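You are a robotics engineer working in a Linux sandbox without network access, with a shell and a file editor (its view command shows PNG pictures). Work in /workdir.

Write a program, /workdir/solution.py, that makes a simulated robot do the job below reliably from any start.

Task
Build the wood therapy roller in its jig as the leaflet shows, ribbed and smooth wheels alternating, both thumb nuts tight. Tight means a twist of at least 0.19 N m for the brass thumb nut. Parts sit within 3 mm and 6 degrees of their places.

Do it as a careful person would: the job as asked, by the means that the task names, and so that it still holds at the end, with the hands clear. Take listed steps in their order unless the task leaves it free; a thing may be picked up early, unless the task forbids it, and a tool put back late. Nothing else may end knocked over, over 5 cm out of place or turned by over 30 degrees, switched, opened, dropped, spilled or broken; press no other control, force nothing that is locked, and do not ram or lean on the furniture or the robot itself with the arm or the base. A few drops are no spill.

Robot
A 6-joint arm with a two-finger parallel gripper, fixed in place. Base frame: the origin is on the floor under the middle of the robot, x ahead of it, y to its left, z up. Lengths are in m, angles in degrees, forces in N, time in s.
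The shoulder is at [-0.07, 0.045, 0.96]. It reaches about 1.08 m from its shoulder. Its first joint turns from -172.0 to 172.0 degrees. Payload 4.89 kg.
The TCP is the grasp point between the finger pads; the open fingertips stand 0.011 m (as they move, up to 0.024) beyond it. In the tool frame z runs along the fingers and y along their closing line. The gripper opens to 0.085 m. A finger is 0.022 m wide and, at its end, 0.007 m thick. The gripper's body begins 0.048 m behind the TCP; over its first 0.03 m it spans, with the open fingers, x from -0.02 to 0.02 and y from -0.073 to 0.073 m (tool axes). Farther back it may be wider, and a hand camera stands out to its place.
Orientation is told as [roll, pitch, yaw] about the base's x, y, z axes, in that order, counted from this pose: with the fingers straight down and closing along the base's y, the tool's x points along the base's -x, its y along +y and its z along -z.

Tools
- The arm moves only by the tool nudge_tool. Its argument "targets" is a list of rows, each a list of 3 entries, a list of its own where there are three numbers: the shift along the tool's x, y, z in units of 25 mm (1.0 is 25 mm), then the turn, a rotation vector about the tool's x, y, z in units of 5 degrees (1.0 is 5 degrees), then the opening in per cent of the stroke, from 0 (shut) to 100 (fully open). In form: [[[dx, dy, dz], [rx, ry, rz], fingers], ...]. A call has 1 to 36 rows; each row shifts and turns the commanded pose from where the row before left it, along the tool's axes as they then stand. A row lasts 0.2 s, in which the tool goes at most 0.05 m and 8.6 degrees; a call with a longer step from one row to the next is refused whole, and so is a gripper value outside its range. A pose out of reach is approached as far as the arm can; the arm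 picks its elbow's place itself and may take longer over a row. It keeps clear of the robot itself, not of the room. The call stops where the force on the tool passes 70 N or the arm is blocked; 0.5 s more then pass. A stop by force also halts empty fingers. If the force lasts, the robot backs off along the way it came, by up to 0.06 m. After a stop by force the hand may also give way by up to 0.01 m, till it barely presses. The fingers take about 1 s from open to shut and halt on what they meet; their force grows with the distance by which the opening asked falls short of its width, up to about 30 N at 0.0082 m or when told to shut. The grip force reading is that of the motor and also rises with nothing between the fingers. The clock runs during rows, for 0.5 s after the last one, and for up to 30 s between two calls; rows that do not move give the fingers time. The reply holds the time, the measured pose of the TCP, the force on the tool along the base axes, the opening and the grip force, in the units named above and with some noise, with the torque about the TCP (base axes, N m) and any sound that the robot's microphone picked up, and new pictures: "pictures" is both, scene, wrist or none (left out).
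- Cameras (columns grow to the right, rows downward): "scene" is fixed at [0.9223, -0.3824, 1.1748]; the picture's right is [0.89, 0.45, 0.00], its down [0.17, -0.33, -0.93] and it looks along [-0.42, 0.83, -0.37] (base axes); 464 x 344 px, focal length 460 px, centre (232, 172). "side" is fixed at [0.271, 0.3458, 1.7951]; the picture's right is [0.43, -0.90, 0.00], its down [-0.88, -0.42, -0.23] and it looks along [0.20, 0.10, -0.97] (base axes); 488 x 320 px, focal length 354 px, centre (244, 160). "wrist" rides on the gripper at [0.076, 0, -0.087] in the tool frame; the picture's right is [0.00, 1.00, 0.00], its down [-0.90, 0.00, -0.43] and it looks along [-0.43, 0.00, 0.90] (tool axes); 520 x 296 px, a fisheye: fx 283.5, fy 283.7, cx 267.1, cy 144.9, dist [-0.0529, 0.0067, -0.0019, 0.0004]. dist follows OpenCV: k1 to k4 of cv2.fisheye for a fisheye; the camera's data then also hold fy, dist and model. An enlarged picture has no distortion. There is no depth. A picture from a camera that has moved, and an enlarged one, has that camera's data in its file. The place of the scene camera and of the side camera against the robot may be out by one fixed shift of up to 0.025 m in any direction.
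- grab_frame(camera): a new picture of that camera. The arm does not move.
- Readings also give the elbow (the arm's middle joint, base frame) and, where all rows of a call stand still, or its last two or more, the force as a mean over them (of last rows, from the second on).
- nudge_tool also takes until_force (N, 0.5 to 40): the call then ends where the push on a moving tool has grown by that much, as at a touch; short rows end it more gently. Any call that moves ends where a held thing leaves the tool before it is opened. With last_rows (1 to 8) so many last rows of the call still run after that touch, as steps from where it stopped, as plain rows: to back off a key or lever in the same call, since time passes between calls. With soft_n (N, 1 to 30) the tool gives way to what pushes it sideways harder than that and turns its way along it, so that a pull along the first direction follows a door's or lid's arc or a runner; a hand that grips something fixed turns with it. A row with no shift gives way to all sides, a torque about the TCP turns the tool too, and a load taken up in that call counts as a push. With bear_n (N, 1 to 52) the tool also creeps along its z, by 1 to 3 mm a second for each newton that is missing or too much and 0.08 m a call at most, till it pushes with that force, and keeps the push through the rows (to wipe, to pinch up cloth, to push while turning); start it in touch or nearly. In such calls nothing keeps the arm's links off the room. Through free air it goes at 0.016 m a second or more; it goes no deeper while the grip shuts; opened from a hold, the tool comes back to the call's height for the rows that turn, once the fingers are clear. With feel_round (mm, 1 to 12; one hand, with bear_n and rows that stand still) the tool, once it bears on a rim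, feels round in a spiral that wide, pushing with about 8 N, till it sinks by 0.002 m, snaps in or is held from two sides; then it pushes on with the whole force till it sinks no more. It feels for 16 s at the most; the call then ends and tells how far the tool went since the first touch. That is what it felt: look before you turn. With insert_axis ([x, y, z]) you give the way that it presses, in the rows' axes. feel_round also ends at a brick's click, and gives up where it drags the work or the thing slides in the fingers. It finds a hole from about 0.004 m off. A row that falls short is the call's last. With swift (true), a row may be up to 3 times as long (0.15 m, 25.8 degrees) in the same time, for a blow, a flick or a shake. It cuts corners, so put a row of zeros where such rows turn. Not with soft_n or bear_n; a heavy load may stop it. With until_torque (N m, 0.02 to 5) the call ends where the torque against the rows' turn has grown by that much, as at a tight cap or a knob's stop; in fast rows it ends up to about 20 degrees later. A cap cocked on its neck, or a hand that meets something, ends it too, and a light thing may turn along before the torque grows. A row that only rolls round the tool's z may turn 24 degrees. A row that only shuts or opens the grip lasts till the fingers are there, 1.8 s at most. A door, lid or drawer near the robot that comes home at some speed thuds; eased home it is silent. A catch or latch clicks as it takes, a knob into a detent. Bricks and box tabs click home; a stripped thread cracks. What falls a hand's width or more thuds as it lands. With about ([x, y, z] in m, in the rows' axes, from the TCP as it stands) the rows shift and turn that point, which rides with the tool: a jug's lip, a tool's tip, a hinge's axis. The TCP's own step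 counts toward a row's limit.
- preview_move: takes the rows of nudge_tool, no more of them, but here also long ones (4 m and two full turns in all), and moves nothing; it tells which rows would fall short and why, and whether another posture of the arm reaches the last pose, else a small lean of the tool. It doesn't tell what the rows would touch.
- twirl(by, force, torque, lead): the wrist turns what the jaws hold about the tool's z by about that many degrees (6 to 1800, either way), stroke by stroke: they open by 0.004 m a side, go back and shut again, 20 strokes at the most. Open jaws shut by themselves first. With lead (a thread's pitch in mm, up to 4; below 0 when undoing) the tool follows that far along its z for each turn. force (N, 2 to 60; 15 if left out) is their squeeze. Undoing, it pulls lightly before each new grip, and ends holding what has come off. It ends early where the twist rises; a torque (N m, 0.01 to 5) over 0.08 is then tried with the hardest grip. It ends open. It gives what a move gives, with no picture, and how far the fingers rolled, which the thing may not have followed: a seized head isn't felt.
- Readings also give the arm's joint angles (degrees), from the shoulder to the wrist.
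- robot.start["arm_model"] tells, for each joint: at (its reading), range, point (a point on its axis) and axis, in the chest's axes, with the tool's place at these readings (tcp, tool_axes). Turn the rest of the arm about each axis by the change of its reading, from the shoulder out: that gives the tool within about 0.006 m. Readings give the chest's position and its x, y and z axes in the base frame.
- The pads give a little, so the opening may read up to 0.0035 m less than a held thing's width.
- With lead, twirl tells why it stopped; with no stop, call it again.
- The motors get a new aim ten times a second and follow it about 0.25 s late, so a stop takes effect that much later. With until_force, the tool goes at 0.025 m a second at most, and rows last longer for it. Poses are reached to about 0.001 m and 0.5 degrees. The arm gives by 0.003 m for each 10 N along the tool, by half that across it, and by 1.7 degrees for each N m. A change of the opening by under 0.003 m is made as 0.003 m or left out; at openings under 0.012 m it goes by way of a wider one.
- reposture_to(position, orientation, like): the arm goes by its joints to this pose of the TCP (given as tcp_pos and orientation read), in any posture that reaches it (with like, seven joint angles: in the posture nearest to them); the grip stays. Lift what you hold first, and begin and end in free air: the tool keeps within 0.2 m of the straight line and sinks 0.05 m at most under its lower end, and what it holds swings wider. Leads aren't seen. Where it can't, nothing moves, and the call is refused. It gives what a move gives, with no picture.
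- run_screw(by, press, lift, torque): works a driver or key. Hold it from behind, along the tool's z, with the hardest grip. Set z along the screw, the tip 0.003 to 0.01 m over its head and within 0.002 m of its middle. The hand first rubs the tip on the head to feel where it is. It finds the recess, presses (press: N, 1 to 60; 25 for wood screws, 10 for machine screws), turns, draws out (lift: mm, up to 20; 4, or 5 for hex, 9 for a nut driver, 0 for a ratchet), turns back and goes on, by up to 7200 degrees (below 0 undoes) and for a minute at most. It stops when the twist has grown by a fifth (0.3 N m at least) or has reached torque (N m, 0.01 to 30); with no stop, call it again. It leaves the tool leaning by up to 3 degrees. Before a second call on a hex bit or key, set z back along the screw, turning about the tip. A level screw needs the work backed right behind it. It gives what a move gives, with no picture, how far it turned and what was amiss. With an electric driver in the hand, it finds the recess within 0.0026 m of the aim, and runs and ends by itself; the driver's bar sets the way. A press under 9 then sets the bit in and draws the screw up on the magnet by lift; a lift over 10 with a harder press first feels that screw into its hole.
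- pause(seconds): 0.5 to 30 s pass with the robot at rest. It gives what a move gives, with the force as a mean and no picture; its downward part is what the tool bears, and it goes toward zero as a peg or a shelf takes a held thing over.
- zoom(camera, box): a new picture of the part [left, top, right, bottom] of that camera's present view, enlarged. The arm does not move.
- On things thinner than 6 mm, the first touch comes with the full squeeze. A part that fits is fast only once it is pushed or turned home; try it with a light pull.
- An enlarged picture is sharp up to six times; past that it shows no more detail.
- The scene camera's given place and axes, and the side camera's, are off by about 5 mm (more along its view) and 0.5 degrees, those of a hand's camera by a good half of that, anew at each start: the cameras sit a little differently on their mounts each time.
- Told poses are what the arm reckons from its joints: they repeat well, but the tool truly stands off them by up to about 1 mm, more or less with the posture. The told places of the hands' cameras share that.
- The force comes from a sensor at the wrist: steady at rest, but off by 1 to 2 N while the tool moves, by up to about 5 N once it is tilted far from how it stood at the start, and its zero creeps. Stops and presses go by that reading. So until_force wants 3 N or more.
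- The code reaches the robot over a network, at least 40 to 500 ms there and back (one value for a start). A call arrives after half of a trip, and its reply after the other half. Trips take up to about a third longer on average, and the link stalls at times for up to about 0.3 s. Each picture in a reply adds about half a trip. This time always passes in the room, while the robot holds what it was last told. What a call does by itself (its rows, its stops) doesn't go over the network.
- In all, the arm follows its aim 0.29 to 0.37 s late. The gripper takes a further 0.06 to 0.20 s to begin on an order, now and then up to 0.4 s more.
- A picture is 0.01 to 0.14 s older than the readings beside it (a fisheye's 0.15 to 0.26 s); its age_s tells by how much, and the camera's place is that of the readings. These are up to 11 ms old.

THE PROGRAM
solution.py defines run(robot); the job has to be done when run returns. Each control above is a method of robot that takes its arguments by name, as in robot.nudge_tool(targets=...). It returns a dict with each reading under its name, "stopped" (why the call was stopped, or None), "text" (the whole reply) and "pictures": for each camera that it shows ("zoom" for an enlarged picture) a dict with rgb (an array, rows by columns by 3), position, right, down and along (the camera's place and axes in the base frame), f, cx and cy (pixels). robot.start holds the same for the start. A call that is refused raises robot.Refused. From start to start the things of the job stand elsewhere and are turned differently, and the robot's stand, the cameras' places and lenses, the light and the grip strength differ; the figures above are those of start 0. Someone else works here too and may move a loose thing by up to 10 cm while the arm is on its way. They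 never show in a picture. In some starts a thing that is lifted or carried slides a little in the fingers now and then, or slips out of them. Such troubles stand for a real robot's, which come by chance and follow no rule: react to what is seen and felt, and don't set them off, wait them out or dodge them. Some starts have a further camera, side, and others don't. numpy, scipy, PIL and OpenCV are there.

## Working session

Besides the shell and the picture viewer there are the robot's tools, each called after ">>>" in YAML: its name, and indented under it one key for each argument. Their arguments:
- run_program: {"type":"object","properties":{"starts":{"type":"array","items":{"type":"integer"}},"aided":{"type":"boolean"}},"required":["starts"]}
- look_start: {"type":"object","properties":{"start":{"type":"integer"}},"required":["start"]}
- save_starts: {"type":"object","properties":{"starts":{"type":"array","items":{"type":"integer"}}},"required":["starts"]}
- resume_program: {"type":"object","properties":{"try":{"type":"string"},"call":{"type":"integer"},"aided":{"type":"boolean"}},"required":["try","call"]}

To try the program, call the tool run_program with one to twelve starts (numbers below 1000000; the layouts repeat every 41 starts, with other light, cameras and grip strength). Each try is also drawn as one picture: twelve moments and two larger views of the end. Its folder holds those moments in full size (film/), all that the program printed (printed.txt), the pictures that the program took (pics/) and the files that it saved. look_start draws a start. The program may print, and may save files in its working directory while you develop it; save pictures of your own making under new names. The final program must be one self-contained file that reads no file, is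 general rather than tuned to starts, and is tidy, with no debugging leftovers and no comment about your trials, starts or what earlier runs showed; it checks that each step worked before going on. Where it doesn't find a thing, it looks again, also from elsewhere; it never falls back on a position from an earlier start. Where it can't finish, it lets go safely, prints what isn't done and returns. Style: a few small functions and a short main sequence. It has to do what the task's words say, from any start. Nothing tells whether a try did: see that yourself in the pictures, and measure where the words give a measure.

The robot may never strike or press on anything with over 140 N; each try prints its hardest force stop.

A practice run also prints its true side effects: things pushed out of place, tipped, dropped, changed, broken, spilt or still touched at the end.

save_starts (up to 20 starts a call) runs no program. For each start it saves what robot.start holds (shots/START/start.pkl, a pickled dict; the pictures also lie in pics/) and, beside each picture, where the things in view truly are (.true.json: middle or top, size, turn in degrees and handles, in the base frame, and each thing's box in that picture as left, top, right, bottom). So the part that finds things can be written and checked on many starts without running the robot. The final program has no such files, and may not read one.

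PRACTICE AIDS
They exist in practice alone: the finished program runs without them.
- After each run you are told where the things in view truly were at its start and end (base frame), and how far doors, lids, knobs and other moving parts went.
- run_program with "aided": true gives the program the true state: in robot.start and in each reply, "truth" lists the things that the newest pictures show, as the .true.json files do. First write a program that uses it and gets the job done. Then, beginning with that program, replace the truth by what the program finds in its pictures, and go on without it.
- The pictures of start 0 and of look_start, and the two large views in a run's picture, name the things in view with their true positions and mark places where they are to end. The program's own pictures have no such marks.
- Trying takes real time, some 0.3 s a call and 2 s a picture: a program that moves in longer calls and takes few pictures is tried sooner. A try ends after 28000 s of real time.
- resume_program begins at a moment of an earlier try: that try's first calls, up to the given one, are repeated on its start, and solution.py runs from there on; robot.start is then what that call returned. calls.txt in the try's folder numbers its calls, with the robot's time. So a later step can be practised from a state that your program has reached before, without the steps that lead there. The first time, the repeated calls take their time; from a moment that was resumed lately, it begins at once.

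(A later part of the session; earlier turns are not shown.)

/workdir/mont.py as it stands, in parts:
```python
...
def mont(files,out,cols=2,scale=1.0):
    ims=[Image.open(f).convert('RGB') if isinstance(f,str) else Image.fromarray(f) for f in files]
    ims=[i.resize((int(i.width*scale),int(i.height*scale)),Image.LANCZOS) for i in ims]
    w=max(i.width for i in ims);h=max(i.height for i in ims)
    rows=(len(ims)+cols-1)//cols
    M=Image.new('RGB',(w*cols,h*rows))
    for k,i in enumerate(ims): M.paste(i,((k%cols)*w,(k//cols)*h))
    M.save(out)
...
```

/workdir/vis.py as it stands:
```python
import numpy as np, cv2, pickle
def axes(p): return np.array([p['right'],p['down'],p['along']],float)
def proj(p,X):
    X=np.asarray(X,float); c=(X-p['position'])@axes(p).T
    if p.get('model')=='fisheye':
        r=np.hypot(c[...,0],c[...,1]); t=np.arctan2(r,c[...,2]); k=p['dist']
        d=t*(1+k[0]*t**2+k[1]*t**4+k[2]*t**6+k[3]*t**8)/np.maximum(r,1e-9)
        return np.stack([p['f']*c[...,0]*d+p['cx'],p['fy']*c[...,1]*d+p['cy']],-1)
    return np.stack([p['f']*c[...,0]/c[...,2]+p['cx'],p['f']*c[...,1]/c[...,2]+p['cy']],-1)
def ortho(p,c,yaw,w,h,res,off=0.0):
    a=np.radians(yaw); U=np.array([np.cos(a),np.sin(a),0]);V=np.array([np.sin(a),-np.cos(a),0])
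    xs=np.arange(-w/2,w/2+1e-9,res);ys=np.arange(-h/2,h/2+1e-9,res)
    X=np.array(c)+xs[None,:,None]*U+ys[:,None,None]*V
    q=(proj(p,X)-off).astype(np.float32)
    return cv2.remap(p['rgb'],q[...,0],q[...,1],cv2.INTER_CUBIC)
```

>>> run_program:
  starts: [0,1,2,3,7,10,12,16]
  aided: true

```text
start 0: the program ran to its end; ended at 50 s after 26 calls; force stops 0; side effects: none; picture: runs/005_start0/film.png
truly, at the start (base frame, m): roller jig middle [0.635, 0.461, 0.751], turned 172.0 degrees; roller frame middle [0.747, 0.26, 0.805], turned 42.0 degrees; side bar middle [0.791, 0.212, 0.751], turned 42.0 degrees; ribbed pale wheel middle [0.37, 0.624, 0.754], turned -45.0 degrees; smooth dark wheel middle [0.265, 0.624, 0.754], turned -45.0 degrees; ribbed pale wheel middle [0.422, 0.781, 0.754], turned -45.0 degrees; smooth dark wheel middle [0.422, 0.677, 0.754], turned -45.0 degrees; ribbed pale wheel middle [0.37, 0.52, 0.754], turned -45.0 degrees; smooth dark wheel middle [0.536, 0.81, 0.75], turned 72.0 degrees; ribbed pale wheel middle [0.317, 0.572, 0.754], turned -45.0 degrees; smooth dark wheel middle [0.37, 0.729, 0.754], turned -45.0 degrees; ribbed pale wheel middle [0.474, 0.624, 0.754], turned -45.0 degrees; smooth dark wheel middle [0.306, 0.685, 0.754], turned 31.0 degrees; ribbed pale wheel middle [0.474, 0.729, 0.754], turned -45.0 degrees; smooth dark wheel middle [0.422, 0.572, 0.754], turned -45.0 degrees; brass thumb nut middle [0.798, 0.143, 0.751], turned -48.0 degrees
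truly, at the end (base frame, m): roller jig middle [0.635, 0.461, 0.751], turned 172.0 degrees; roller frame middle [0.747, 0.26, 0.805], turned 42.0 degrees; side bar middle [0.791, 0.212, 0.751], turned 42.0 degrees; ribbed pale wheel middle [0.37, 0.624, 0.754], turned -45.0 degrees; smooth dark wheel middle [0.265, 0.624, 0.754], turned -45.0 degrees; ribbed pale wheel middle [0.422, 0.781, 0.754], turned -45.0 degrees; smooth dark wheel middle [0.422, 0.677, 0.754], turned -45.0 degrees; ribbed pale wheel middle [0.37, 0.52, 0.754], turned -45.0 degrees; smooth dark wheel middle [0.536, 0.81, 0.75], turned 72.0 degrees; ribbed pale wheel middle [0.317, 0.572, 0.754], turned -45.0 degrees; smooth dark wheel middle [0.37, 0.729, 0.754], turned -45.0 degrees; ribbed pale wheel middle [0.474, 0.624, 0.754], turned -45.0 degrees; smooth dark wheel middle [0.306, 0.685, 0.754], turned 31.0 degrees; ribbed pale wheel middle [0.474, 0.729, 0.754], turned -45.0 degrees; smooth dark wheel middle [0.422, 0.572, 0.754], turned -45.0 degrees; brass thumb nut middle [0.798, 0.143, 0.751], turned -48.0 degrees
go t=3.8 [0.6006 0.3786 1.08  ] err [ 0.4 -0.1 -0.6] [-0.01  0.36 -0.1 ] None [-0.8, 0.1, 0.1] [-0.02, -0.13, 0.0] 0.0853
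go t=6.8 [0.6975 0.1708 1.08  ] err [ 0.2  0.7 -0.6] [-0.03  0.1   0.2 ] None [-0.1, 0.3, 0.4] [-0.03, -0.02, -0.02] 0.0853
go t=10.8 [0.4386 0.5406 1.08  ] err [-0.6  1.  -0.3] [-0.2  -0.11  0.2 ] None [-0.1, -0.7, -0.4] [0.1, -0.02, -0.02] 0.0853
go t=14.2 [0.635 0.461 0.933] err [-0.4  0.8 -0.5] [ 0.1  -0.01 -0.1 ] None [-0.6, 0.2, 0.3] [-0.01, -0.07, 0.01] 0.0853
go t=18.2 [0.6336 0.4511 0.893 ] err [ 0.2  0.6 -0.2] [-0.17  0.23  0.3 ] None [-0.1, -0.1, -0.2] [0.03, -0.04, -0.01] 0.0853
go t=24.5 [0.6364 0.4709 0.893 ] err [-0.6  0.5 -0.5] [ 0.2  -0.03 -0.1 ] None [-0.5, 0.2, -0.2] [-0.01, -0.09, 0.0] 0.0853
go t=29.8 [0.7247 0.2399 0.98  ] err [-0.   1.3 -1.5] [-0.01 -0.14 -0.  ] None [-0.4, 0.4, 0.3] [-0.06, -0.07, -0.03] 0.0853
go t=33.2 [0.7173 0.2332 0.96  ] err [ 0.1  0.7 -0.8] [-0.14 -0.04  0.1 ] None [-0.9, 0.1, -0.3] [-0.01, -0.13, -0.02] 0.0853
go t=36.6 [0.7687 0.1919 0.93  ] err [-0.4  0.3 -0.4] [-0.13  0.29 -0.  ] None [-0.1, 0.4, -0.2] [-0.08, -0.01, -0.03] 0.0853
go t=38.7 [0.8062 0.1503 0.92  ] err [-0.3  0.7 -0.8] [-0.13  0.29 -0.1 ] None [-0.2, 0.1, 0.0] [0.0, -0.03, -0.02] 0.0853
go t=42.1 [0.6 0.4 1. ] err [-0.5  0.8 -0.7] [-0.06  0.08  0.2 ] None [-0.1, 0.0, 0.2] [0.0, -0.02, -0.02] 0.0853
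go t=45.9 [0.536 0.81  0.87 ] err [  3.9 -35.   10.8] [ 0.35 -0.21 -0.4 ] None [-0.7, 0.3, 0.2] [-0.03, -0.13, 0.0] 0.0853
go t=49.0 [0.422 0.572 0.87 ] err [-0.6 -0.2  0.7] [-0.14 -0.    0.1 ] None [0.3, 0.1, 0.4] [-0.04, -0.01, -0.03] 0.0853

start 1: the program ran to its end; ended at 45 s after 26 calls; force stops 0; side effects: none; picture: runs/005_start1/film.png
truly, at the start (base frame, m): roller jig middle [0.709, 0.357, 0.751], turned -48.0 degrees; roller frame middle [0.885, 0.199, 0.805], turned 37.0 degrees; side bar middle [0.924, 0.147, 0.751], turned 37.0 degrees; ribbed pale wheel middle [0.511, 0.554, 0.754], turned -45.0 degrees; smooth dark wheel middle [0.407, 0.554, 0.754], turned -45.0 degrees; ribbed pale wheel middle [0.564, 0.711, 0.754], turned -45.0 degrees; smooth dark wheel middle [0.658, 0.607, 0.754], turned 149.0 degrees; ribbed pale wheel middle [0.511, 0.449, 0.754], turned -45.0 degrees; smooth dark wheel middle [0.687, 0.726, 0.75], turned 102.0 degrees; ribbed pale wheel middle [0.459, 0.501, 0.754], turned -45.0 degrees; smooth dark wheel middle [0.533, 0.625, 0.754], turned 53.0 degrees; ribbed pale wheel middle [0.616, 0.554, 0.754], turned -45.0 degrees; smooth dark wheel middle [0.448, 0.605, 0.754], turned -157.0 degrees; ribbed pale wheel middle [0.616, 0.658, 0.754], turned -45.0 degrees; smooth dark wheel middle [0.575, 0.496, 0.754], turned 93.0 degrees; brass thumb nut middle [0.926, 0.079, 0.751], turned -53.0 degrees
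truly, at the end (base frame, m): roller jig middle [0.709, 0.357, 0.751], turned -48.0 degrees; roller frame middle [0.885, 0.199, 0.805], turned 37.0 degrees; side bar middle [0.924, 0.147, 0.751], turned 37.0 degrees; ribbed pale wheel middle [0.511, 0.554, 0.754], turned -45.0 degrees; smooth dark wheel middle [0.407, 0.554, 0.754], turned -45.0 degrees; ribbed pale wheel middle [0.564, 0.711, 0.754], turned -45.0 degrees; smooth dark wheel middle [0.658, 0.607, 0.754], turned 149.0 degrees; ribbed pale wheel middle [0.511, 0.449, 0.754], turned -45.0 degrees; smooth dark wheel middle [0.687, 0.726, 0.75], turned 102.0 degrees; ribbed pale wheel middle [0.459, 0.501, 0.754], turned -45.0 degrees; smooth dark wheel middle [0.533, 0.625, 0.754], turned 53.0 degrees; ribbed pale wheel middle [0.616, 0.554, 0.754], turned -45.0 degrees; smooth dark wheel middle [0.448, 0.605, 0.754], turned -157.0 degrees; ribbed pale wheel middle [0.616, 0.658, 0.754], turned -45.0 degrees; smooth dark wheel middle [0.575, 0.496, 0.754], turned 93.0 degrees; brass thumb nut middle [0.926, 0.079, 0.751], turned -53.0 degrees
go t=2.9 [0.6006 0.3786 1.08  ] err [ 0.5 -0.4  0.4] [-0.03  0.22 -0.1 ] None [0.0, 0.5, 0.0] [-0.08, 0.01, -0.01] 0.0852
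go t=5.3 [0.6975 0.1708 1.08  ] err [-0.4 -0.1  0. ] [0.17 0.15 0.3 ] None [0.0, 0.3, 0.0] [-0.04, 0.04, 0.0] 0.0852
go t=9.0 [0.4386 0.5406 1.08  ] err [-0.6  0.6  0.3] [ 0.3  -0.09  0.2 ] None [-0.1, -0.1, 0.1] [0.05, 0.0, -0.01] 0.0852
go t=12.9 [0.709 0.357 0.933] err [-0.7  0.5  0.3] [0.16 0.28 0.2 ] None [-0.3, 0.0, 0.2] [0.0, -0.02, 0.01] 0.0852
go t=16.5 [0.7016 0.3503 0.893 ] err [-0.6  0.7  0.7] [ 0.15  0.13 -0.2 ] None [0.3, 0.3, 0.4] [-0.06, 0.06, 0.01] 0.0852
go t=22.3 [0.7164 0.3637 0.893 ] err [-0.5  0.6  1. ] [ 0.   0.  -0.1] None [0.0, -0.2, 0.1] [0.04, 0.0, 0.0] 0.0852
go t=27.9 [0.861  0.1809 0.98  ] err [-0.3  0.1  2. ] [-0.2  0.1  0. ] None [0.0, 0.2, 0.4] [-0.02, 0.02, -0.01] 0.0852
go t=30.8 [0.8531 0.1749 0.96  ] err [-0.6 -0.   1.7] [ 0.03 -0.14 -0.4 ] None [-0.2, -0.2, 0.3] [0.04, -0.02, -0.01] 0.0852
go t=33.8 [0.9    0.1289 0.93  ] err [-1.1 -0.3  2.1] [ 0.18  0.26 -0.3 ] None [0.1, 0.1, 0.2] [0.01, 0.06, 0.01] 0.0852
go t=35.4 [0.9337 0.0842 0.92  ] err [-1.2 -0.3  2.6] [ 0.18  0.26 -0.4 ] None [0.0, 0.0, -0.2] [0.01, 0.03, -0.01] 0.0852
go t=39.0 [0.6 0.4 1. ] err [-0.2  0.8  3.1] [ 0.08  0.06 -0.5 ] None [0.7, 0.0, 0.1] [0.03, 0.15, -0.01] 0.0852
go t=41.8 [0.687 0.726 0.87 ] err [-14.6 -55.   23.9] [ 0.14 -0.14 -1.3 ] None [0.2, 0.0, 0.2] [0.02, 0.06, -0.01] 0.0852
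go t=44.4 [0.575 0.496 0.87 ] err [-0.1 -0.1  0. ] [ 0.14 -0.   -0.2 ] None [-0.1, 0.2, 0.0] [-0.03, 0.02, 0.0] 0.0852

start 2: the program ran to its end; ended at 48 s after 26 calls; force stops 0; side effects: none; picture: runs/005_start2/film.png
truly, at the start (base frame, m): roller jig middle [0.636, 0.417, 0.751], turned -53.0 degrees; roller frame middle [0.803, 0.234, 0.805], turned 43.0 degrees; side bar middle [0.847, 0.186, 0.751], turned 43.0 degrees; ribbed pale wheel middle [0.394, 0.584, 0.754], turned -43.0 degrees; smooth dark wheel middle [0.278, 0.584, 0.754], turned 166.0 degrees; ribbed pale wheel middle [0.442, 0.742, 0.754], turned -43.0 degrees; smooth dark wheel middle [0.525, 0.609, 0.754], turned 36.0 degrees; ribbed pale wheel middle [0.398, 0.479, 0.754], turned -43.0 degrees; smooth dark wheel middle [0.502, 0.701, 0.754], turned -99.0 degrees; ribbed pale wheel middle [0.34, 0.513, 0.754], turned 136.0 degrees; smooth dark wheel middle [0.391, 0.688, 0.754], turned -43.0 degrees; ribbed pale wheel middle [0.573, 0.764, 0.75], turned -29.0 degrees; smooth dark wheel middle [0.34, 0.634, 0.754], turned -43.0 degrees; ribbed pale wheel middle [0.633, 0.615, 0.75], turned -147.0 degrees; smooth dark wheel middle [0.448, 0.533, 0.754], turned -43.0 degrees; brass thumb nut middle [0.855, 0.118, 0.751], turned -47.0 degrees
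truly, at the end (base frame, m): roller jig middle [0.636, 0.417, 0.751], turned -53.0 degrees; roller frame middle [0.803, 0.234, 0.805], turned 43.0 degrees; side bar middle [0.847, 0.186, 0.751], turned 43.0 degrees; ribbed pale wheel middle [0.394, 0.584, 0.754], turned -43.0 degrees; smooth dark wheel middle [0.278, 0.584, 0.754], turned 166.0 degrees; ribbed pale wheel middle [0.442, 0.742, 0.754], turned -43.0 degrees; smooth dark wheel middle [0.525, 0.609, 0.754], turned 36.0 degrees; ribbed pale wheel middle [0.398, 0.479, 0.754], turned -43.0 degrees; smooth dark wheel middle [0.502, 0.701, 0.754], turned -99.0 degrees; ribbed pale wheel middle [0.34, 0.513, 0.754], turned 136.0 degrees; smooth dark wheel middle [0.391, 0.688, 0.754], turned -43.0 degrees; ribbed pale wheel middle [0.573, 0.764, 0.75], turned -29.0 degrees; smooth dark wheel middle [0.34, 0.634, 0.754], turned -43.0 degrees; ribbed pale wheel middle [0.633, 0.615, 0.75], turned -147.0 degrees; smooth dark wheel middle [0.448, 0.533, 0.754], turned -43.0 degrees; brass thumb nut middle [0.855, 0.118, 0.751], turned -47.0 degrees
go t=2.5 [0.6006 0.3786 1.08  ] err [ 0.6 -0.2 -0.2] [-0.11 -0.2   0.1 ] None [0.3, -0.1, 0.0] [0.03, 0.04, 0.01] 0.0853
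go t=5.1 [0.6975 0.1708 1.08  ] err [ 0.1 -0.3 -0.6] [-0.04 -0.22  0.1 ] None [0.1, -0.1, 0.2] [-0.01, 0.0, 0.02] 0.0853
go t=8.9 [0.4386 0.5406 1.08  ] err [-0.2  0.9 -0.8] [-0.06 -0.08 -0.1 ] None [0.5, -0.3, 0.1] [0.06, 0.07, 0.02] 0.0853
go t=13.1 [0.636 0.417 0.933] err [ 0.6 -0.4 -0.4] [0.02 0.14 0.  ] None [-0.1, 0.1, 0.1] [-0.03, -0.03, 0.03] 0.0853
go t=16.9 [0.628 0.411 0.893] err [0.7 0.7 0.2] [0.02 0.14 0.2 ] None [0.2, 0.0, -0.1] [0.0, 0.04, 0.02] 0.0853
go t=22.4 [0.644 0.423 0.893] err [-1.2  0.9  0.3] [ -0.39  -0.33 -16.2 ] None [0.1, 0.0, -0.1] [-0.01, 0.01, 0.02] 0.0853
go t=28.2 [0.7811 0.2135 0.98  ] err [-65.9 -29.6   2.2] [ -0.05  -0.28 -16.5 ] None [0.0, 0.2, -0.1] [-0.02, 0.0, 0.01] 0.0853
go t=31.0 [0.7737 0.2067 0.96  ] err [-0.3  1.  -0.1] [-0.31  0.27  0.3 ] None [-0.2, -0.5, 0.0] [0.06, -0.04, 0.04] 0.0853
go t=34.2 [0.8251 0.1655 0.93  ] err [-0.7  1.2 -0.1] [-0.27  0.29  0.3 ] None [0.2, -0.1, -0.1] [0.02, 0.04, 0.01] 0.0853
go t=36.0 [0.8633 0.1246 0.92  ] err [-0.6  0.8 -0.1] [-0.27  0.29  0.2 ] None [-0.1, 0.0, -0.3] [0.0, -0.02, 0.0] 0.0853
go t=39.4 [0.6 0.4 1. ] err [-1.3  0.2  0.2] [0.  0.  0.3] None [0.2, -0.3, -0.4] [0.07, 0.04, -0.01] 0.0853
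go t=43.4 [0.573 0.764 0.87 ] err [-2.3 -7.6  1.2] [0.14 0.14 0.1 ] None [0.2, -0.2, 0.2] [0.03, 0.03, 0.01] 0.0853
go t=47.2 [0.448 0.533 0.87 ] err [-0.9  0.2 -0.9] [-0.21 -0.21  0.1 ] None [0.2, 0.1, 0.1] [0.0, 0.02, 0.02] 0.0853

start 3: the program ran to its end; ended at 38 s after 26 calls; force stops 0; side effects: none; picture: runs/005_start3/film.png
truly, at the start (base frame, m): roller jig middle [0.685, 0.466, 0.751], turned 70.0 degrees; roller frame middle [0.878, 0.279, 0.805], turned 53.0 degrees; side bar middle [0.929, 0.24, 0.751], turned 53.0 degrees; ribbed pale wheel middle [0.543, 0.662, 0.754], turned -9.0 degrees; smooth dark wheel middle [0.407, 0.624, 0.754], turned -45.0 degrees; ribbed pale wheel middle [0.57, 0.767, 0.754], turned -51.0 degrees; smooth dark wheel middle [0.7, 0.779, 0.75], turned -112.0 degrees; ribbed pale wheel middle [0.511, 0.52, 0.754], turned -45.0 degrees; smooth dark wheel middle [0.668, 0.677, 0.754], turned -45.0 degrees; ribbed pale wheel middle [0.459, 0.572, 0.754], turned -45.0 degrees; smooth dark wheel middle [0.511, 0.729, 0.754], turned -45.0 degrees; ribbed pale wheel middle [0.616, 0.624, 0.754], turned -45.0 degrees; smooth dark wheel middle [0.459, 0.677, 0.754], turned -45.0 degrees; ribbed pale wheel middle [0.616, 0.729, 0.754], turned -45.0 degrees; smooth dark wheel middle [0.564, 0.572, 0.754], turned -45.0 degrees; brass thumb nut middle [0.949, 0.174, 0.751], turned -37.0 degrees
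truly, at the end (base frame, m): roller jig middle [0.685, 0.466, 0.751], turned 70.0 degrees; roller frame middle [0.878, 0.279, 0.805], turned 53.0 degrees; side bar middle [0.929, 0.24, 0.751], turned 53.0 degrees; ribbed pale wheel middle [0.543, 0.662, 0.754], turned -9.0 degrees; smooth dark wheel middle [0.407, 0.624, 0.754], turned -45.0 degrees; ribbed pale wheel middle [0.57, 0.767, 0.754], turned -51.0 degrees; smooth dark wheel middle [0.7, 0.779, 0.75], turned -112.0 degrees; ribbed pale wheel middle [0.511, 0.52, 0.754], turned -45.0 degrees; smooth dark wheel middle [0.668, 0.677, 0.754], turned -45.0 degrees; ribbed pale wheel middle [0.459, 0.572, 0.754], turned -45.0 degrees; smooth dark wheel middle [0.511, 0.729, 0.754], turned -45.0 degrees; ribbed pale wheel middle [0.616, 0.624, 0.754], turned -45.0 degrees; smooth dark wheel middle [0.459, 0.677, 0.754], turned -45.0 degrees; ribbed pale wheel middle [0.616, 0.729, 0.754], turned -45.0 degrees; smooth dark wheel middle [0.564, 0.572, 0.754], turned -45.0 degrees; brass thumb nut middle [0.949, 0.174, 0.751], turned -37.0 degrees
go t=2.7 [0.6006 0.3786 1.08  ] err [ 0.3  0.  -0.8] [ 0.03 -0.22 -0.2 ] None [0.0, 0.3, 1.4] [-0.06, 0.01, -0.01] 0.0852
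go t=4.9 [0.6975 0.1708 1.08  ] err [ 0.5 -0.2 -0.5] [ 0.22 -0.04  0.2 ] None [-0.1, 0.2, 0.1] [-0.04, -0.01, 0.0] 0.0852
go t=8.5 [0.4386 0.5406 1.08  ] err [-0.1  0.6 -0.5] [ 0.08 -0.06 -0.  ] None [0.1, -0.5, 1.1] [0.08, 0.03, -0.01] 0.0852
go t=11.1 [0.685 0.466 0.933] err [ 0.8 -0.5 -0.8] [-0.13 -0.06 -0.1 ] None [0.0, 0.3, 0.4] [-0.06, 0.01, 0.01] 0.0852
go t=14.6 [0.6944 0.4626 0.893 ] err [ 0.   0.2 -0.1] [-0.09  0.03 -0.1 ] None [0.2, 0.5, 0.8] [-0.09, 0.05, 0.02] 0.0852
go t=20.2 [0.6756 0.4694 0.893 ] err [-0.2 -0.  -0.3] [-0.19  0.07 -0.2 ] None [0.6, 0.4, 0.9] [-0.06, 0.09, 0.0] 0.0852
go t=23.3 [0.8599 0.255  0.98  ] err [-0.7 -0.7 -0.5] [ 0.22 -0.04 -0.4 ] None [0.6, 1.4, 0.0] [-0.19, 0.1, -0.02] 0.0852
go t=26.1 [0.8539 0.2471 0.96  ] err [-0.2 -0.5 -0.4] [-0.06 -0.19 -0.1 ] None [-0.1, 0.7, 0.9] [-0.11, -0.01, 0.0] 0.0852
go t=29.0 [0.9109 0.216  0.93  ] err [-1.  -0.7 -0.3] [ 0.12  0.16 -0.1 ] None [-0.1, 1.0, 0.3] [-0.15, 0.0, -0.01] 0.0852
go t=30.2 [0.9557 0.1823 0.92  ] err [-14.    7.6   2.8] [ 0.1 -0.2 -0.2] None [0.2, 0.8, -0.2] [-0.13, 0.04, 0.0] 0.0852
go t=33.6 [0.6 0.4 1. ] err [-0.1  0.2 -0.2] [-0.06  0.08  0.1 ] None [0.4, 0.5, 0.3] [-0.06, 0.06, -0.01] 0.0852
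go t=36.2 [0.7   0.779 0.87 ] err [ -30.1 -110.4   37.3] [ 0.21 -0.07 -2.3 ] None [0.3, 0.8, 0.1] [-0.11, 0.05, 0.01] 0.0852
go t=38.2 [0.564 0.572 0.87 ] err [ 0.2 -1.1 -0.3] [-0.14 -0.14  0.3 ] None [-0.3, 0.7, 0.9] [-0.11, -0.01, -0.01] 0.0852

start 7: the program ran to its end; ended at 43 s after 26 calls; force stops 0; side effects: none; picture: runs/005_start7/film.png
truly, at the start (base frame, m): roller jig middle [0.703, 0.354, 0.751], turned -124.0 degrees; roller frame middle [0.851, 0.216, 0.805], turned 50.0 degrees; side bar middle [0.901, 0.174, 0.751], turned 50.0 degrees; ribbed pale wheel middle [0.454, 0.561, 0.754], turned 134.0 degrees; smooth dark wheel middle [0.336, 0.554, 0.754], turned -45.0 degrees; ribbed pale wheel middle [0.493, 0.711, 0.754], turned -45.0 degrees; smooth dark wheel middle [0.543, 0.656, 0.754], turned 87.0 degrees; ribbed pale wheel middle [0.441, 0.449, 0.754], turned -45.0 degrees; smooth dark wheel middle [0.665, 0.574, 0.75], turned 21.0 degrees; ribbed pale wheel middle [0.388, 0.501, 0.754], turned -45.0 degrees; smooth dark wheel middle [0.441, 0.658, 0.754], turned -45.0 degrees; ribbed pale wheel middle [0.568, 0.582, 0.754], turned -54.0 degrees; smooth dark wheel middle [0.388, 0.606, 0.754], turned -45.0 degrees; ribbed pale wheel middle [0.594, 0.715, 0.75], turned -66.0 degrees; smooth dark wheel middle [0.493, 0.501, 0.754], turned -45.0 degrees; brass thumb nut middle [0.918, 0.108, 0.751], turned -40.0 degrees
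truly, at the end (base frame, m): roller jig middle [0.703, 0.354, 0.751], turned -124.0 degrees; roller frame middle [0.851, 0.216, 0.805], turned 50.0 degrees; side bar middle [0.901, 0.174, 0.751], turned 50.0 degrees; ribbed pale wheel middle [0.454, 0.561, 0.754], turned 134.0 degrees; smooth dark wheel middle [0.336, 0.554, 0.754], turned -45.0 degrees; ribbed pale wheel middle [0.493, 0.711, 0.754], turned -45.0 degrees; smooth dark wheel middle [0.543, 0.656, 0.754], turned 87.0 degrees; ribbed pale wheel middle [0.441, 0.449, 0.754], turned -45.0 degrees; smooth dark wheel middle [0.665, 0.574, 0.75], turned 21.0 degrees; ribbed pale wheel middle [0.388, 0.501, 0.754], turned -45.0 degrees; smooth dark wheel middle [0.441, 0.658, 0.754], turned -45.0 degrees; ribbed pale wheel middle [0.568, 0.582, 0.754], turned -54.0 degrees; smooth dark wheel middle [0.388, 0.606, 0.754], turned -45.0 degrees; ribbed pale wheel middle [0.594, 0.715, 0.75], turned -66.0 degrees; smooth dark wheel middle [0.493, 0.501, 0.754], turned -45.0 degrees; brass thumb nut middle [0.918, 0.108, 0.751], turned -40.0 degrees
go t=3.2 [0.6006 0.3786 1.08  ] err [ 0.6 -0.5  0.1] [-0.11  0.16  0.1 ] None [-0.3, 0.1, -0.4] [-0.02, -0.05, 0.01] 0.0851
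go t=5.8 [0.6975 0.1708 1.08  ] err [ 0.2  0.1 -0.3] [ 0.07  0.12 -0.  ] None [0.1, 0.1, -0.1] [-0.03, 0.03, 0.0] 0.0851
go t=9.5 [0.4386 0.5406 1.08  ] err [-0.9  1.1 -0.1] [ 0.16 -0.11 -0.1 ] None [0.1, -0.3, -0.1] [0.05, -0.01, 0.02] 0.0851
go t=12.7 [0.703 0.354 0.933] err [0.4 0.5 0.2] [ 0.25  0.19 -0.1 ] None [-0.5, 0.2, 0.2] [-0.04, -0.05, 0.01] 0.0851
go t=16.4 [0.7113 0.3484 0.893 ] err [ 0.1 -0.   0.9] [-0.03  0.14 -0.1 ] None [-0.3, -0.2, -0.1] [0.03, -0.05, 0.01] 0.0851
go t=22.3 [0.6947 0.3596 0.893 ] err [0.3 0.3 0.4] [-0.06 -0.08  0.  ] None [0.3, -0.4, 0.0] [0.06, 0.04, 0.0] 0.0851
go t=25.9 [0.8317 0.193  0.98  ] err [ 0.2 -0.   0.8] [ 0.22 -0.05 -0.1 ] None [-0.4, 0.0, -0.2] [-0.01, -0.03, 0.0] 0.0851
go t=29.0 [0.8253 0.1854 0.96  ] err [-0.6 -0.4  1.1] [ 0.19 -0.07 -0.  ] None [0.2, -0.1, 0.3] [0.02, 0.03, 0.02] 0.0851
go t=32.3 [0.8817 0.151  0.93  ] err [-0.3 -0.3  1.5] [ 0.05  0.22 -0.  ] None [-0.1, -0.1, 0.1] [0.0, -0.01, 0.01] 0.0851
go t=34.0 [0.9246 0.115  0.92  ] err [-0.4  0.1  1. ] [ 0.05  0.22 -0.  ] None [-0.1, 0.1, 0.0] [-0.02, -0.02, 0.01] 0.0851
go t=37.6 [0.6 0.4 1. ] err [-0.4  0.8  1.8] [ 0.02  0.14 -0.1 ] None [0.0, -0.1, -0.4] [0.02, 0.0, 0.01] 0.0851
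go t=40.1 [0.665 0.574 0.87 ] err [0.1 0.4 1.1] [ 0.21  0.07 -0.2 ] None [-0.1, -0.3, 0.2] [0.04, -0.02, 0.01] 0.0851
go t=42.5 [0.493 0.501 0.87 ] err [-0.2 -0.1  1.3] [ 0.28 -0.   -0.2 ] None [0.5, 0.0, 0.3] [0.01, 0.08, 0.01] 0.0851

start 10: the program ran to its end; ended at 42 s after 26 calls; force stops 0; side effects: none; picture: runs/005_start10/film.png
truly, at the start (base frame, m): roller jig middle [0.737, 0.468, 0.751], turned -124.0 degrees; roller frame middle [0.894, 0.318, 0.805], turned 15.0 degrees; side bar middle [0.911, 0.255, 0.751], turned 15.0 degrees; ribbed pale wheel middle [0.51, 0.626, 0.754], turned -46.0 degrees; smooth dark wheel middle [0.385, 0.634, 0.754], turned 43.0 degrees; ribbed pale wheel middle [0.564, 0.783, 0.754], turned -46.0 degrees; smooth dark wheel middle [0.563, 0.678, 0.754], turned -46.0 degrees; ribbed pale wheel middle [0.51, 0.522, 0.754], turned -46.0 degrees; smooth dark wheel middle [0.667, 0.77, 0.75], turned 126.0 degrees; ribbed pale wheel middle [0.458, 0.574, 0.754], turned -46.0 degrees; smooth dark wheel middle [0.511, 0.731, 0.754], turned -46.0 degrees; ribbed pale wheel middle [0.633, 0.62, 0.754], turned 22.0 degrees; smooth dark wheel middle [0.469, 0.68, 0.754], turned -31.0 degrees; ribbed pale wheel middle [0.616, 0.73, 0.754], turned -46.0 degrees; smooth dark wheel middle [0.562, 0.574, 0.754], turned -46.0 degrees; brass thumb nut middle [0.888, 0.19, 0.751], turned -75.0 degrees
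truly, at the end (base frame, m): roller jig middle [0.737, 0.468, 0.751], turned -124.0 degrees; roller frame middle [0.894, 0.318, 0.805], turned 15.0 degrees; side bar middle [0.911, 0.255, 0.751], turned 15.0 degrees; ribbed pale wheel middle [0.51, 0.626, 0.754], turned -46.0 degrees; smooth dark wheel middle [0.385, 0.634, 0.754], turned 43.0 degrees; ribbed pale wheel middle [0.564, 0.783, 0.754], turned -46.0 degrees; smooth dark wheel middle [0.563, 0.678, 0.754], turned -46.0 degrees; ribbed pale wheel middle [0.51, 0.522, 0.754], turned -46.0 degrees; smooth dark wheel middle [0.667, 0.77, 0.75], turned 126.0 degrees; ribbed pale wheel middle [0.458, 0.574, 0.754], turned -46.0 degrees; smooth dark wheel middle [0.511, 0.731, 0.754], turned -46.0 degrees; ribbed pale wheel middle [0.633, 0.62, 0.754], turned 22.0 degrees; smooth dark wheel middle [0.469, 0.68, 0.754], turned -31.0 degrees; ribbed pale wheel middle [0.616, 0.73, 0.754], turned -46.0 degrees; smooth dark wheel middle [0.562, 0.574, 0.754], turned -46.0 degrees; brass thumb nut middle [0.888, 0.19, 0.751], turned -75.0 degrees
go t=2.2 [0.6006 0.3786 1.08  ] err [ 0.4 -0.9 -0.6] [0.02 0.14 0.1 ] None [-0.9, 0.2, 0.3] [-0.06, -0.12, 0.0] 0.085
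go t=4.8 [0.6975 0.1708 1.08  ] err [ 0.8  0.2 -0.1] [0.17 0.15 0.2 ] None [-0.4, 0.4, 0.1] [-0.06, -0.04, 0.01] 0.085
go t=8.6 [0.4386 0.5406 1.08  ] err [-0.1  0.5 -0.6] [ 0.11 -0.2  -0.  ] None [0.2, -0.1, 0.3] [0.01, 0.02, 0.0] 0.085
go t=11.9 [0.737 0.468 0.933] err [-0.4 -0.4  0.3] [ 0.03  0.22 -0.1 ] None [-0.5, 0.2, 0.3] [-0.04, -0.07, 0.0] 0.085
go t=15.8 [0.7453 0.4624 0.893 ] err [-0.3  0.5  0.4] [-0.08  0.06 -0.1 ] None [-0.1, -0.4, 0.6] [0.05, -0.01, 0.01] 0.085
go t=21.9 [0.7287 0.4736 0.893 ] err [0.2 0.5 1.1] [-0.14 -0.03 -0.  ] None [-0.1, -0.3, 0.1] [0.04, 0.0, 0.0] 0.085
go t=24.7 [0.865  0.3102 0.98  ] err [-1.  -0.4  0.4] [-0.05 -0.22 -0.1 ] None [-0.1, 0.6, 0.0] [-0.1, 0.01, -0.01] 0.085
go t=27.9 [0.8554 0.3076 0.96  ] err [-0.6 -0.3  0.4] [ 0.06 -0.08 -0.1 ] None [-0.1, 0.2, 0.8] [-0.03, 0.0, 0.0] 0.085
go t=31.1 [0.882  0.2472 0.93  ] err [-0.3 -0.4  0.7] [ 0.17  0.15 -0.1 ] None [0.0, 0.0, 0.4] [-0.01, 0.01, 0.0] 0.085
go t=33.0 [0.8965 0.1931 0.92  ] err [-1.2 -0.4  0.7] [ 0.17  0.15 -0.1 ] None [-0.5, 0.6, -0.2] [-0.1, -0.06, 0.0] 0.085
go t=36.4 [0.6 0.4 1. ] err [-0.3  1.   1. ] [-0.11 -0.34 -0.2 ] None [0.1, -0.3, -0.2] [0.04, 0.01, 0.0] 0.085
go t=39.3 [0.667 0.77  0.87 ] err [-15.8 -81.1  29.5] [ 0.21 -0.22 -1.7 ] None [-0.5, -0.6, 0.1] [0.08, -0.08, 0.01] 0.085
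go t=41.8 [0.562 0.574 0.87 ] err [ 0.4 -1.   0.4] [ 0.28 -0.   -0.1 ] None [-0.1, 0.2, 0.3] [-0.03, -0.01, 0.0] 0.085

start 12: the program ran to its end; ended at 47 s after 26 calls; force stops 0; side effects: none; picture: runs/005_start12/film.png
truly, at the start (base frame, m): roller jig middle [0.711, 0.413, 0.751], turned 40.0 degrees; roller frame middle [0.878, 0.219, 0.805], turned 31.0 degrees; side bar middle [0.911, 0.163, 0.751], turned 31.0 degrees; ribbed pale wheel middle [0.516, 0.565, 0.754], turned -46.0 degrees; smooth dark wheel middle [0.397, 0.565, 0.754], turned -139.0 degrees; ribbed pale wheel middle [0.57, 0.721, 0.754], turned -46.0 degrees; smooth dark wheel middle [0.613, 0.662, 0.754], turned 96.0 degrees; ribbed pale wheel middle [0.515, 0.46, 0.754], turned -46.0 degrees; smooth dark wheel middle [0.659, 0.611, 0.754], turned 155.0 degrees; ribbed pale wheel middle [0.463, 0.513, 0.754], turned -46.0 degrees; smooth dark wheel middle [0.508, 0.672, 0.754], turned 151.0 degrees; ribbed pale wheel middle [0.621, 0.564, 0.754], turned -46.0 degrees; smooth dark wheel middle [0.464, 0.618, 0.754], turned -46.0 degrees; ribbed pale wheel middle [0.705, 0.714, 0.75], turned -64.0 degrees; smooth dark wheel middle [0.568, 0.512, 0.754], turned -46.0 degrees; brass thumb nut middle [0.906, 0.094, 0.751], turned -59.0 degrees
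truly, at the end (base frame, m): roller jig middle [0.711, 0.413, 0.751], turned 40.0 degrees; roller frame middle [0.878, 0.219, 0.805], turned 31.0 degrees; side bar middle [0.911, 0.163, 0.751], turned 31.0 degrees; ribbed pale wheel middle [0.516, 0.565, 0.754], turned -46.0 degrees; smooth dark wheel middle [0.397, 0.565, 0.754], turned -139.0 degrees; ribbed pale wheel middle [0.57, 0.721, 0.754], turned -46.0 degrees; smooth dark wheel middle [0.613, 0.662, 0.754], turned 96.0 degrees; ribbed pale wheel middle [0.515, 0.46, 0.754], turned -46.0 degrees; smooth dark wheel middle [0.659, 0.611, 0.754], turned 155.0 degrees; ribbed pale wheel middle [0.463, 0.513, 0.754], turned -46.0 degrees; smooth dark wheel middle [0.508, 0.672, 0.754], turned 151.0 degrees; ribbed pale wheel middle [0.621, 0.564, 0.754], turned -46.0 degrees; smooth dark wheel middle [0.464, 0.618, 0.754], turned -46.0 degrees; ribbed pale wheel middle [0.705, 0.714, 0.75], turned -64.0 degrees; smooth dark wheel middle [0.568, 0.512, 0.754], turned -46.0 degrees; brass thumb nut middle [0.906, 0.094, 0.751], turned -59.0 degrees
go t=2.0 [0.6006 0.3786 1.08  ] err [ 0.5 -0.8 -0.3] [-0.11  0.16  0.  ] None [-0.4, -0.4, 0.0] [0.05, -0.05, -0.04] 0.0853
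go t=4.9 [0.6975 0.1708 1.08  ] err [ 0.3 -0.5  0.1] [0.26 0.17 0.1 ] None [0.1, 0.3, -0.2] [-0.05, 0.04, -0.02] 0.0853
go t=9.1 [0.4386 0.5406 1.08  ] err [ 0.1 -0.2 -0.1] [-0.2  -0.11  0.1 ] None [0.3, -0.6, 0.0] [0.09, 0.05, -0.02] 0.0853
go t=12.5 [0.711 0.413 0.933] err [ 0.3 -0.5 -0.2] [ 0.06 -0.08 -0.  ] None [-0.3, 0.4, 0.4] [-0.09, -0.04, -0.03] 0.0853
go t=16.9 [0.7174 0.4053 0.893 ] err [-0.1  0.2  0.7] [0.02 0.28 0.  ] None [-0.1, -0.2, 0.5] [0.02, -0.01, -0.02] 0.0853
go t=23.1 [0.7046 0.4207 0.893 ] err [-0.3  0.5  1.1] [-0.22 -0.05 -0.2 ] None [0.4, -0.4, 0.1] [0.05, 0.05, -0.01] 0.0853
go t=27.0 [0.8523 0.2035 0.98  ] err [-0.3 -0.7  0.7] [ 0.27 -0.07 -0.2 ] None [-0.4, 0.3, -0.3] [-0.06, -0.05, -0.03] 0.0853
go t=30.4 [0.8437 0.1984 0.96  ] err [-0.4 -0.6  0.8] [ 0.01 -0.14 -0.2 ] None [0.2, -0.6, 0.1] [0.09, 0.03, 0.0] 0.0853
go t=34.0 [0.8853 0.1475 0.93  ] err [-0.5 -1.   1.8] [ 0.03  0.14 -0.  ] None [0.0, 0.4, 0.0] [-0.06, 0.03, 0.0] 0.0853
go t=36.1 [0.9141 0.0995 0.92  ] err [-0.6 -0.8  1.4] [ 0.03  0.14 -0.1 ] None [0.1, 0.4, 0.0] [-0.07, 0.0, -0.01] 0.0853
go t=40.2 [0.6 0.4 1. ] err [-0.2  0.4  1.5] [-0.16 -0.12 -0.3 ] None [0.3, -0.7, 0.2] [0.08, 0.06, 0.0] 0.0853
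go t=43.4 [0.705 0.714 0.87 ] err [-18.2 -56.1  24.3] [ 0.21 -0.21 -1.5 ] None [-0.1, -0.2, 0.3] [0.03, 0.01, -0.02] 0.0853
go t=46.2 [0.568 0.512 0.87 ] err [-0.1 -0.5  1.3] [-0.14  0.14 -0.  ] None [0.7, 0.0, -0.1] [-0.01, 0.09, -0.02] 0.0853

start 16: the program ran to its end; ended at 37 s after 26 calls; force stops 0; side effects: none; picture: runs/005_start16/film.png
truly, at the start (base frame, m): roller jig middle [0.683, 0.393, 0.751], turned -140.0 degrees; roller frame middle [0.857, 0.278, 0.805], turned 20.0 degrees; side bar middle [0.879, 0.217, 0.751], turned 20.0 degrees; ribbed pale wheel middle [0.476, 0.589, 0.754], turned -45.0 degrees; smooth dark wheel middle [0.371, 0.589, 0.754], turned -45.0 degrees; ribbed pale wheel middle [0.536, 0.758, 0.754], turned 164.0 degrees; smooth dark wheel middle [0.528, 0.641, 0.754], turned -45.0 degrees; ribbed pale wheel middle [0.476, 0.484, 0.754], turned -45.0 degrees; smooth dark wheel middle [0.643, 0.557, 0.75], turned 88.0 degrees; ribbed pale wheel middle [0.424, 0.537, 0.754], turned -45.0 degrees; smooth dark wheel middle [0.472, 0.704, 0.754], turned 86.0 degrees; ribbed pale wheel middle [0.581, 0.589, 0.754], turned -45.0 degrees; smooth dark wheel middle [0.424, 0.641, 0.754], turned -45.0 degrees; ribbed pale wheel middle [0.653, 0.762, 0.75], turned 164.0 degrees; smooth dark wheel middle [0.538, 0.521, 0.754], turned 55.0 degrees; brass thumb nut middle [0.86, 0.151, 0.751], turned -70.0 degrees
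truly, at the end (base frame, m): roller jig middle [0.683, 0.393, 0.751], turned -140.0 degrees; roller frame middle [0.857, 0.278, 0.805], turned 20.0 degrees; side bar middle [0.879, 0.217, 0.751], turned 20.0 degrees; ribbed pale wheel middle [0.476, 0.589, 0.754], turned -45.0 degrees; smooth dark wheel middle [0.371, 0.589, 0.754], turned -45.0 degrees; ribbed pale wheel middle [0.536, 0.758, 0.754], turned 164.0 degrees; smooth dark wheel middle [0.528, 0.641, 0.754], turned -45.0 degrees; ribbed pale wheel middle [0.476, 0.484, 0.754], turned -45.0 degrees; smooth dark wheel middle [0.643, 0.557, 0.75], turned 88.0 degrees; ribbed pale wheel middle [0.424, 0.537, 0.754], turned -45.0 degrees; smooth dark wheel middle [0.472, 0.704, 0.754], turned 86.0 degrees; ribbed pale wheel middle [0.581, 0.589, 0.754], turned -45.0 degrees; smooth dark wheel middle [0.424, 0.641, 0.754], turned -45.0 degrees; ribbed pale wheel middle [0.653, 0.762, 0.75], turned 164.0 degrees; smooth dark wheel middle [0.538, 0.521, 0.754], turned 55.0 degrees; brass thumb nut middle [0.86, 0.151, 0.751], turned -70.0 degrees
go t=1.9 [0.6006 0.3786 1.08  ] err [ 0.2 -0.7 -0.4] [0.16 0.12 0.2 ] None [-0.1, 0.1, 0.1] [-0.02, 0.01, 0.01] 0.0852
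go t=4.1 [0.6975 0.1708 1.08  ] err [ 0.5 -0.3  0.6] [-0.05  0.19 -0.1 ] None [-0.3, 0.2, -0.5] [-0.04, -0.03, 0.03] 0.0852
go t=7.6 [0.4386 0.5406 1.08  ] err [-0.6  0.3  0. ] [-0.09 -0.3   0.2 ] None [0.2, -0.4, -0.2] [0.08, 0.02, 0.01] 0.0852
go t=10.4 [0.683 0.393 0.933] err [ 0.1 -0.1  0.5] [ 0.23  0.19 -0.  ] None [0.0, -0.5, -0.2] [0.07, 0.01, 0.01] 0.0852
go t=13.9 [0.6894 0.3853 0.893 ] err [-0.2  0.2  1. ] [ 0.08  0.06 -0.  ] None [-0.3, 0.0, -0.4] [0.01, -0.04, 0.03] 0.0852
go t=19.5 [0.6766 0.4007 0.893 ] err [0.3 0.5 0.7] [ 0.14 -0.01 -0.1 ] None [0.6, -0.4, 0.0] [0.08, 0.06, 0.01] 0.0852
go t=22.4 [0.8288 0.2677 0.98  ] err [-0.1 -0.8  1.3] [ 0.12  0.26 -0.3 ] None [0.0, -0.1, -0.4] [0.03, 0.01, 0.02] 0.0852
go t=25.2 [0.8194 0.2643 0.96  ] err [-0.   0.1  1.8] [ 0.22  0.05 -0.3 ] None [0.0, -0.1, 0.0] [0.01, 0.0, 0.01] 0.0852
go t=28.1 [0.8508 0.2067 0.93  ] err [-0.3 -0.3  2.1] [0.19 0.07 0.1 ] None [0.0, 0.2, 0.1] [-0.04, 0.01, 0.01] 0.0852
go t=29.6 [0.87   0.1541 0.92  ] err [-0.7 -0.3  1.7] [0.19 0.07 0.  ] None [-0.3, 0.2, -0.1] [-0.02, -0.02, 0.01] 0.0852
go t=32.6 [0.6 0.4 1. ] err [-0.4  0.3  1.4] [-0.04  0.22 -0.  ] None [0.3, -0.1, -0.4] [0.01, 0.04, 0.02] 0.0852
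go t=34.9 [0.643 0.557 0.87 ] err [-0.1  0.3  1.6] [0.07 0.07 0.1 ] None [0.2, -0.7, 0.0] [0.11, 0.01, 0.03] 0.0852
go t=36.5 [0.538 0.521 0.87 ] err [0.  0.2 1.6] [0.07 0.07 0.1 ] None [0.2, -0.3, 0.0] [0.05, 0.04, 0.02] 0.0852
```

```bash
cd /workdir; cat > fit.py <<'E'
import numpy as np, cv2, pickle
from scipy.spatial.transform import Rotation as Rot
from scipy.optimize import least_squares
from vis import proj, axes
def fixed(p,d):
    A=axes(p); B=Rot.from_rotvec(d[3:]).as_matrix()@A
    return dict(p,position=p['position']+d[:3]@A,right=B[0],down=B[1],along=B[2])
def sample(img,q):
    sh=q.shape[:-1]; q=q.reshape(sh[0],-1,2).astype(np.float32)
    return cv2.remap(img,q[...,0],q[...,1],cv2.INTER_LINEAR,borderMode=cv2.BORDER_REPLICATE).reshape(*sh,-1)
def rect(l,w,z,n=40,m=10,inset=0.003):
    P=[];T=[]
    for s in (-1,1):
        for x in np.linspace(-l/2+inset,l/2-inset,n): P.append([x,s*w/2,z]);T.append([-s,0,0])
        for y in np.linspace(-w/2+inset,w/2-inset,m): P.append([s*l/2,y,z]);T.append([0,s,0])
    return np.array(P),np.array(T,float)
def place(P,x,y,a):
    return P@Rot.from_euler('z',a).as_matrix().T+[x,y,0]
def search(p,P,Q,reach,sign=0):
    q=proj(p,P); t=proj(p,Q)-q; n=np.stack([t[:,1],-t[:,0]],1); n/=np.linalg.norm(n,axis=1)[:,None]
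    s=np.arange(-reach,reach+.1,.5)
    img=p.setdefault('fl',cv2.GaussianBlur(p['rgb'].astype(np.float32),(0,0),0.8))
    pr=sample(img,q[:,None]+s[None,:,None]*n[:,None])
    g=pr[:,2:]-pr[:,:-2]
    g=np.linalg.norm(g,axis=2) if np.all(sign==0) else g.sum(2)*np.asarray(sign).reshape(-1,1)/1.7
    k=np.clip(g.argmax(1),1,g.shape[1]-2); i=np.arange(len(k))
    a,b,c=g[i,k-1],g[i,k],g[i,k+1]
    off=s[k+1]+.25*(a-c)/np.minimum(a-2*b+c,-1e-6)
    h,w=img.shape[:2]
    ok=(q[:,0]>reach)&(q[:,0]<w-reach)&(q[:,1]>reach)&(q[:,1]<h-reach)&(b>8)&(b>=a)&(b>=c)
    return q+off[:,None]*n,n,ok,b
E
cat > t1.py <<'E'
from fit import *
import sys
np.set_printoptions(precision=2,suppress=True,linewidth=160)
for st in (0,1,2,3,7,10,12,16):
    S=pickle.load(open(f'runs/005_start{st}/shots.pkl','rb'))
    V=[s for s in S if s['tag']=='jig']; j=[t for t in S[0]['truth'] if t['name']=='roller jig'][0]
    def model(x):
        a,b=rect(x[9],x[10],0.763),rect(x[11],x[12],0.763)
        P=np.vstack([a[0],b[0]]);T=np.vstack([a[1],b[1]])
        return place(P,*x[6:9]),place(P+T*1e-3,*x[6:9])
    x=np.r_[np.zeros(6),j['centre'][:2],np.radians(j['yaw']),0.234,0.068,0.202,0.036,0,0]
    sign=np.r_[np.ones(100),-np.ones(100)]
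    def cam(v,x): return dict(fixed(v,x[:6]),cx=v['cx']+x[13],cy=v['cy']+x[14])
    for reach in (12,6,3,3):
        P,Q=model(x); obs=[search(cam(v,x),P,Q,reach,sign*int(sys.argv[1])) for v in V]
        def res(x):
            P,Q=model(x)
            return np.concatenate([((proj(cam(v,x),P)-q)*n).sum(1)[ok] for v,(q,n,ok,b) in zip(V,obs)]+[x[:3]/0.003,x[3:6]/0.005,[(x[9]+x[11]-0.4356)/1e-5],(x[13:]+.5)/.01])
        r=least_squares(res,x,loss='cauchy',f_scale=0.5,x_scale='jac'); x=r.x
    print(st,x[:3]*1e3,np.degrees(x[3:6]),(x[6:8]-j['centre'][:2])*1e3,np.degrees(x[8:9])-j['yaw'],x[9:13]*1e3,'med',np.median(abs(r.fun)).round(2),len(r.fun))
E
python3 t1.py 1;  python3 t1.py -1
```

```text
0 [ 1.83  2.77 -1.16] [-0.8  -0.12 -0.14] [0.71 0.19] [0.1] [234.46  67.33 201.14  36.01] med 0.09 609
1 [ 1.53 -0.24 -2.83] [-0.68  1.47 -2.69] [ 0.13 -0.14] [-3.49] [234.64  67.54 200.96  35.87] med 0.09 609
2 [ 1.13  2.02 -0.8 ] [-0.08 -0.12  0.05] [0.33 0.49] [0.33] [234.8   67.76 200.8   35.66] med 0.09 607
3 [-2.46 -0.35  0.95] [-0.06 -0.31  0.62] [-0.22 -0.07] [1.18] [234.63  67.58 200.97  35.85] med 0.1 607
7 [-0.84 -1.97  4.7 ] [-0.02 -0.36  0.95] [ 0.49 -0.09] [1.13] [234.45  67.35 201.15  35.92] med 0.08 609
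10 [ 3.24 -2.69  1.05] [-0.13 -0.35  0.04] [-0.24  0.99] [-0.25] [234.71  67.69 200.89  35.7 ] med 0.09 609
12 [-2.55  1.82  2.28] [ 0.07  0.28 -0.04] [-0.01  0.12] [0.24] [236.03  68.03 202.06  35.93] med 0.08 609
16 [ 1.09  2.49 10.57] [ 0.01 -0.34  0.53] [0.37 0.26] [0.75] [234.6   67.53 201.    35.83] med 0.06 597
0 [-0.39  3.99  0.99] [-0.78 -0.55 -0.02] [0.86 0.87] [0.25] [247.11  68.65 188.49  30.41] med 0.19 131
1 [ 1.28 -2.81 -0.55] [-0.38  0.14  0.05] [ 0.23 -0.06] [-0.46] [235.86  80.46 199.74  17.54] med 0.21 190
2 [-0.95 -1.17  1.  ] [-0.08 -0.35 -0.04] [ 0.92 -0.21] [0.3] [245.15  81.68 190.45  31.04] med 0.14 155
3 [-9.18  0.12  3.13] [ 0.16 -1.52  0.02] [ 12.34 -72.9 ] [1.13] [376.6    2.09  59.   100.27] med 0.12 136
7 [-0.44  0.48  0.03] [ 0.   -0.08 -0.04] [-64325.4  45442.1] [0.1] [  -3442.69  157543.19    3878.29 -157440.6 ] med 0.15 96
10 [-0.27 -0.29 -0.02] [-0.   -0.43 -0.03] [-13.     9.62] [-0.25] [245.05 100.46 190.55   1.  ] med 0.11 160
12 [1.66 1.55 3.32] [0.35 0.05 0.04] [0.13 0.03] [0.3] [236.3   80.29 199.3   41.84] med 0.12 139
16 [ 1.76  5.86 17.15] [-0.07 -0.08 -0.  ] [1.63 1.22] [0.19] [245.83  94.46 189.77  34.46] med 0.18 311
```

```bash
cd /workdir; cat > t2.py <<'E'
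from fit import *; from mont import mont
ims=[]
for st in (1,3,7,10,12,16):
    S=pickle.load(open(f'runs/005_start{st}/shots.pkl','rb'))
    ims+=[[s['rgb'] for s in S if s['tag']==t][k] for t,k in (('frame',0),('frame',1),('nuts',0),('wheel',0))]
mont(ims,'tmp/a.png',6,0.55)
ims=[]
for st in (1,3,7,10,12,16):
    S=pickle.load(open(f'runs/005_start{st}/shots.pkl','rb'))
    ims+=[s['rgb'] for s in S if s['tag']=='survey']
mont(ims[:9],'tmp/b.png',3,1)
E
python3 t2.py
```

```text
(no output)
```

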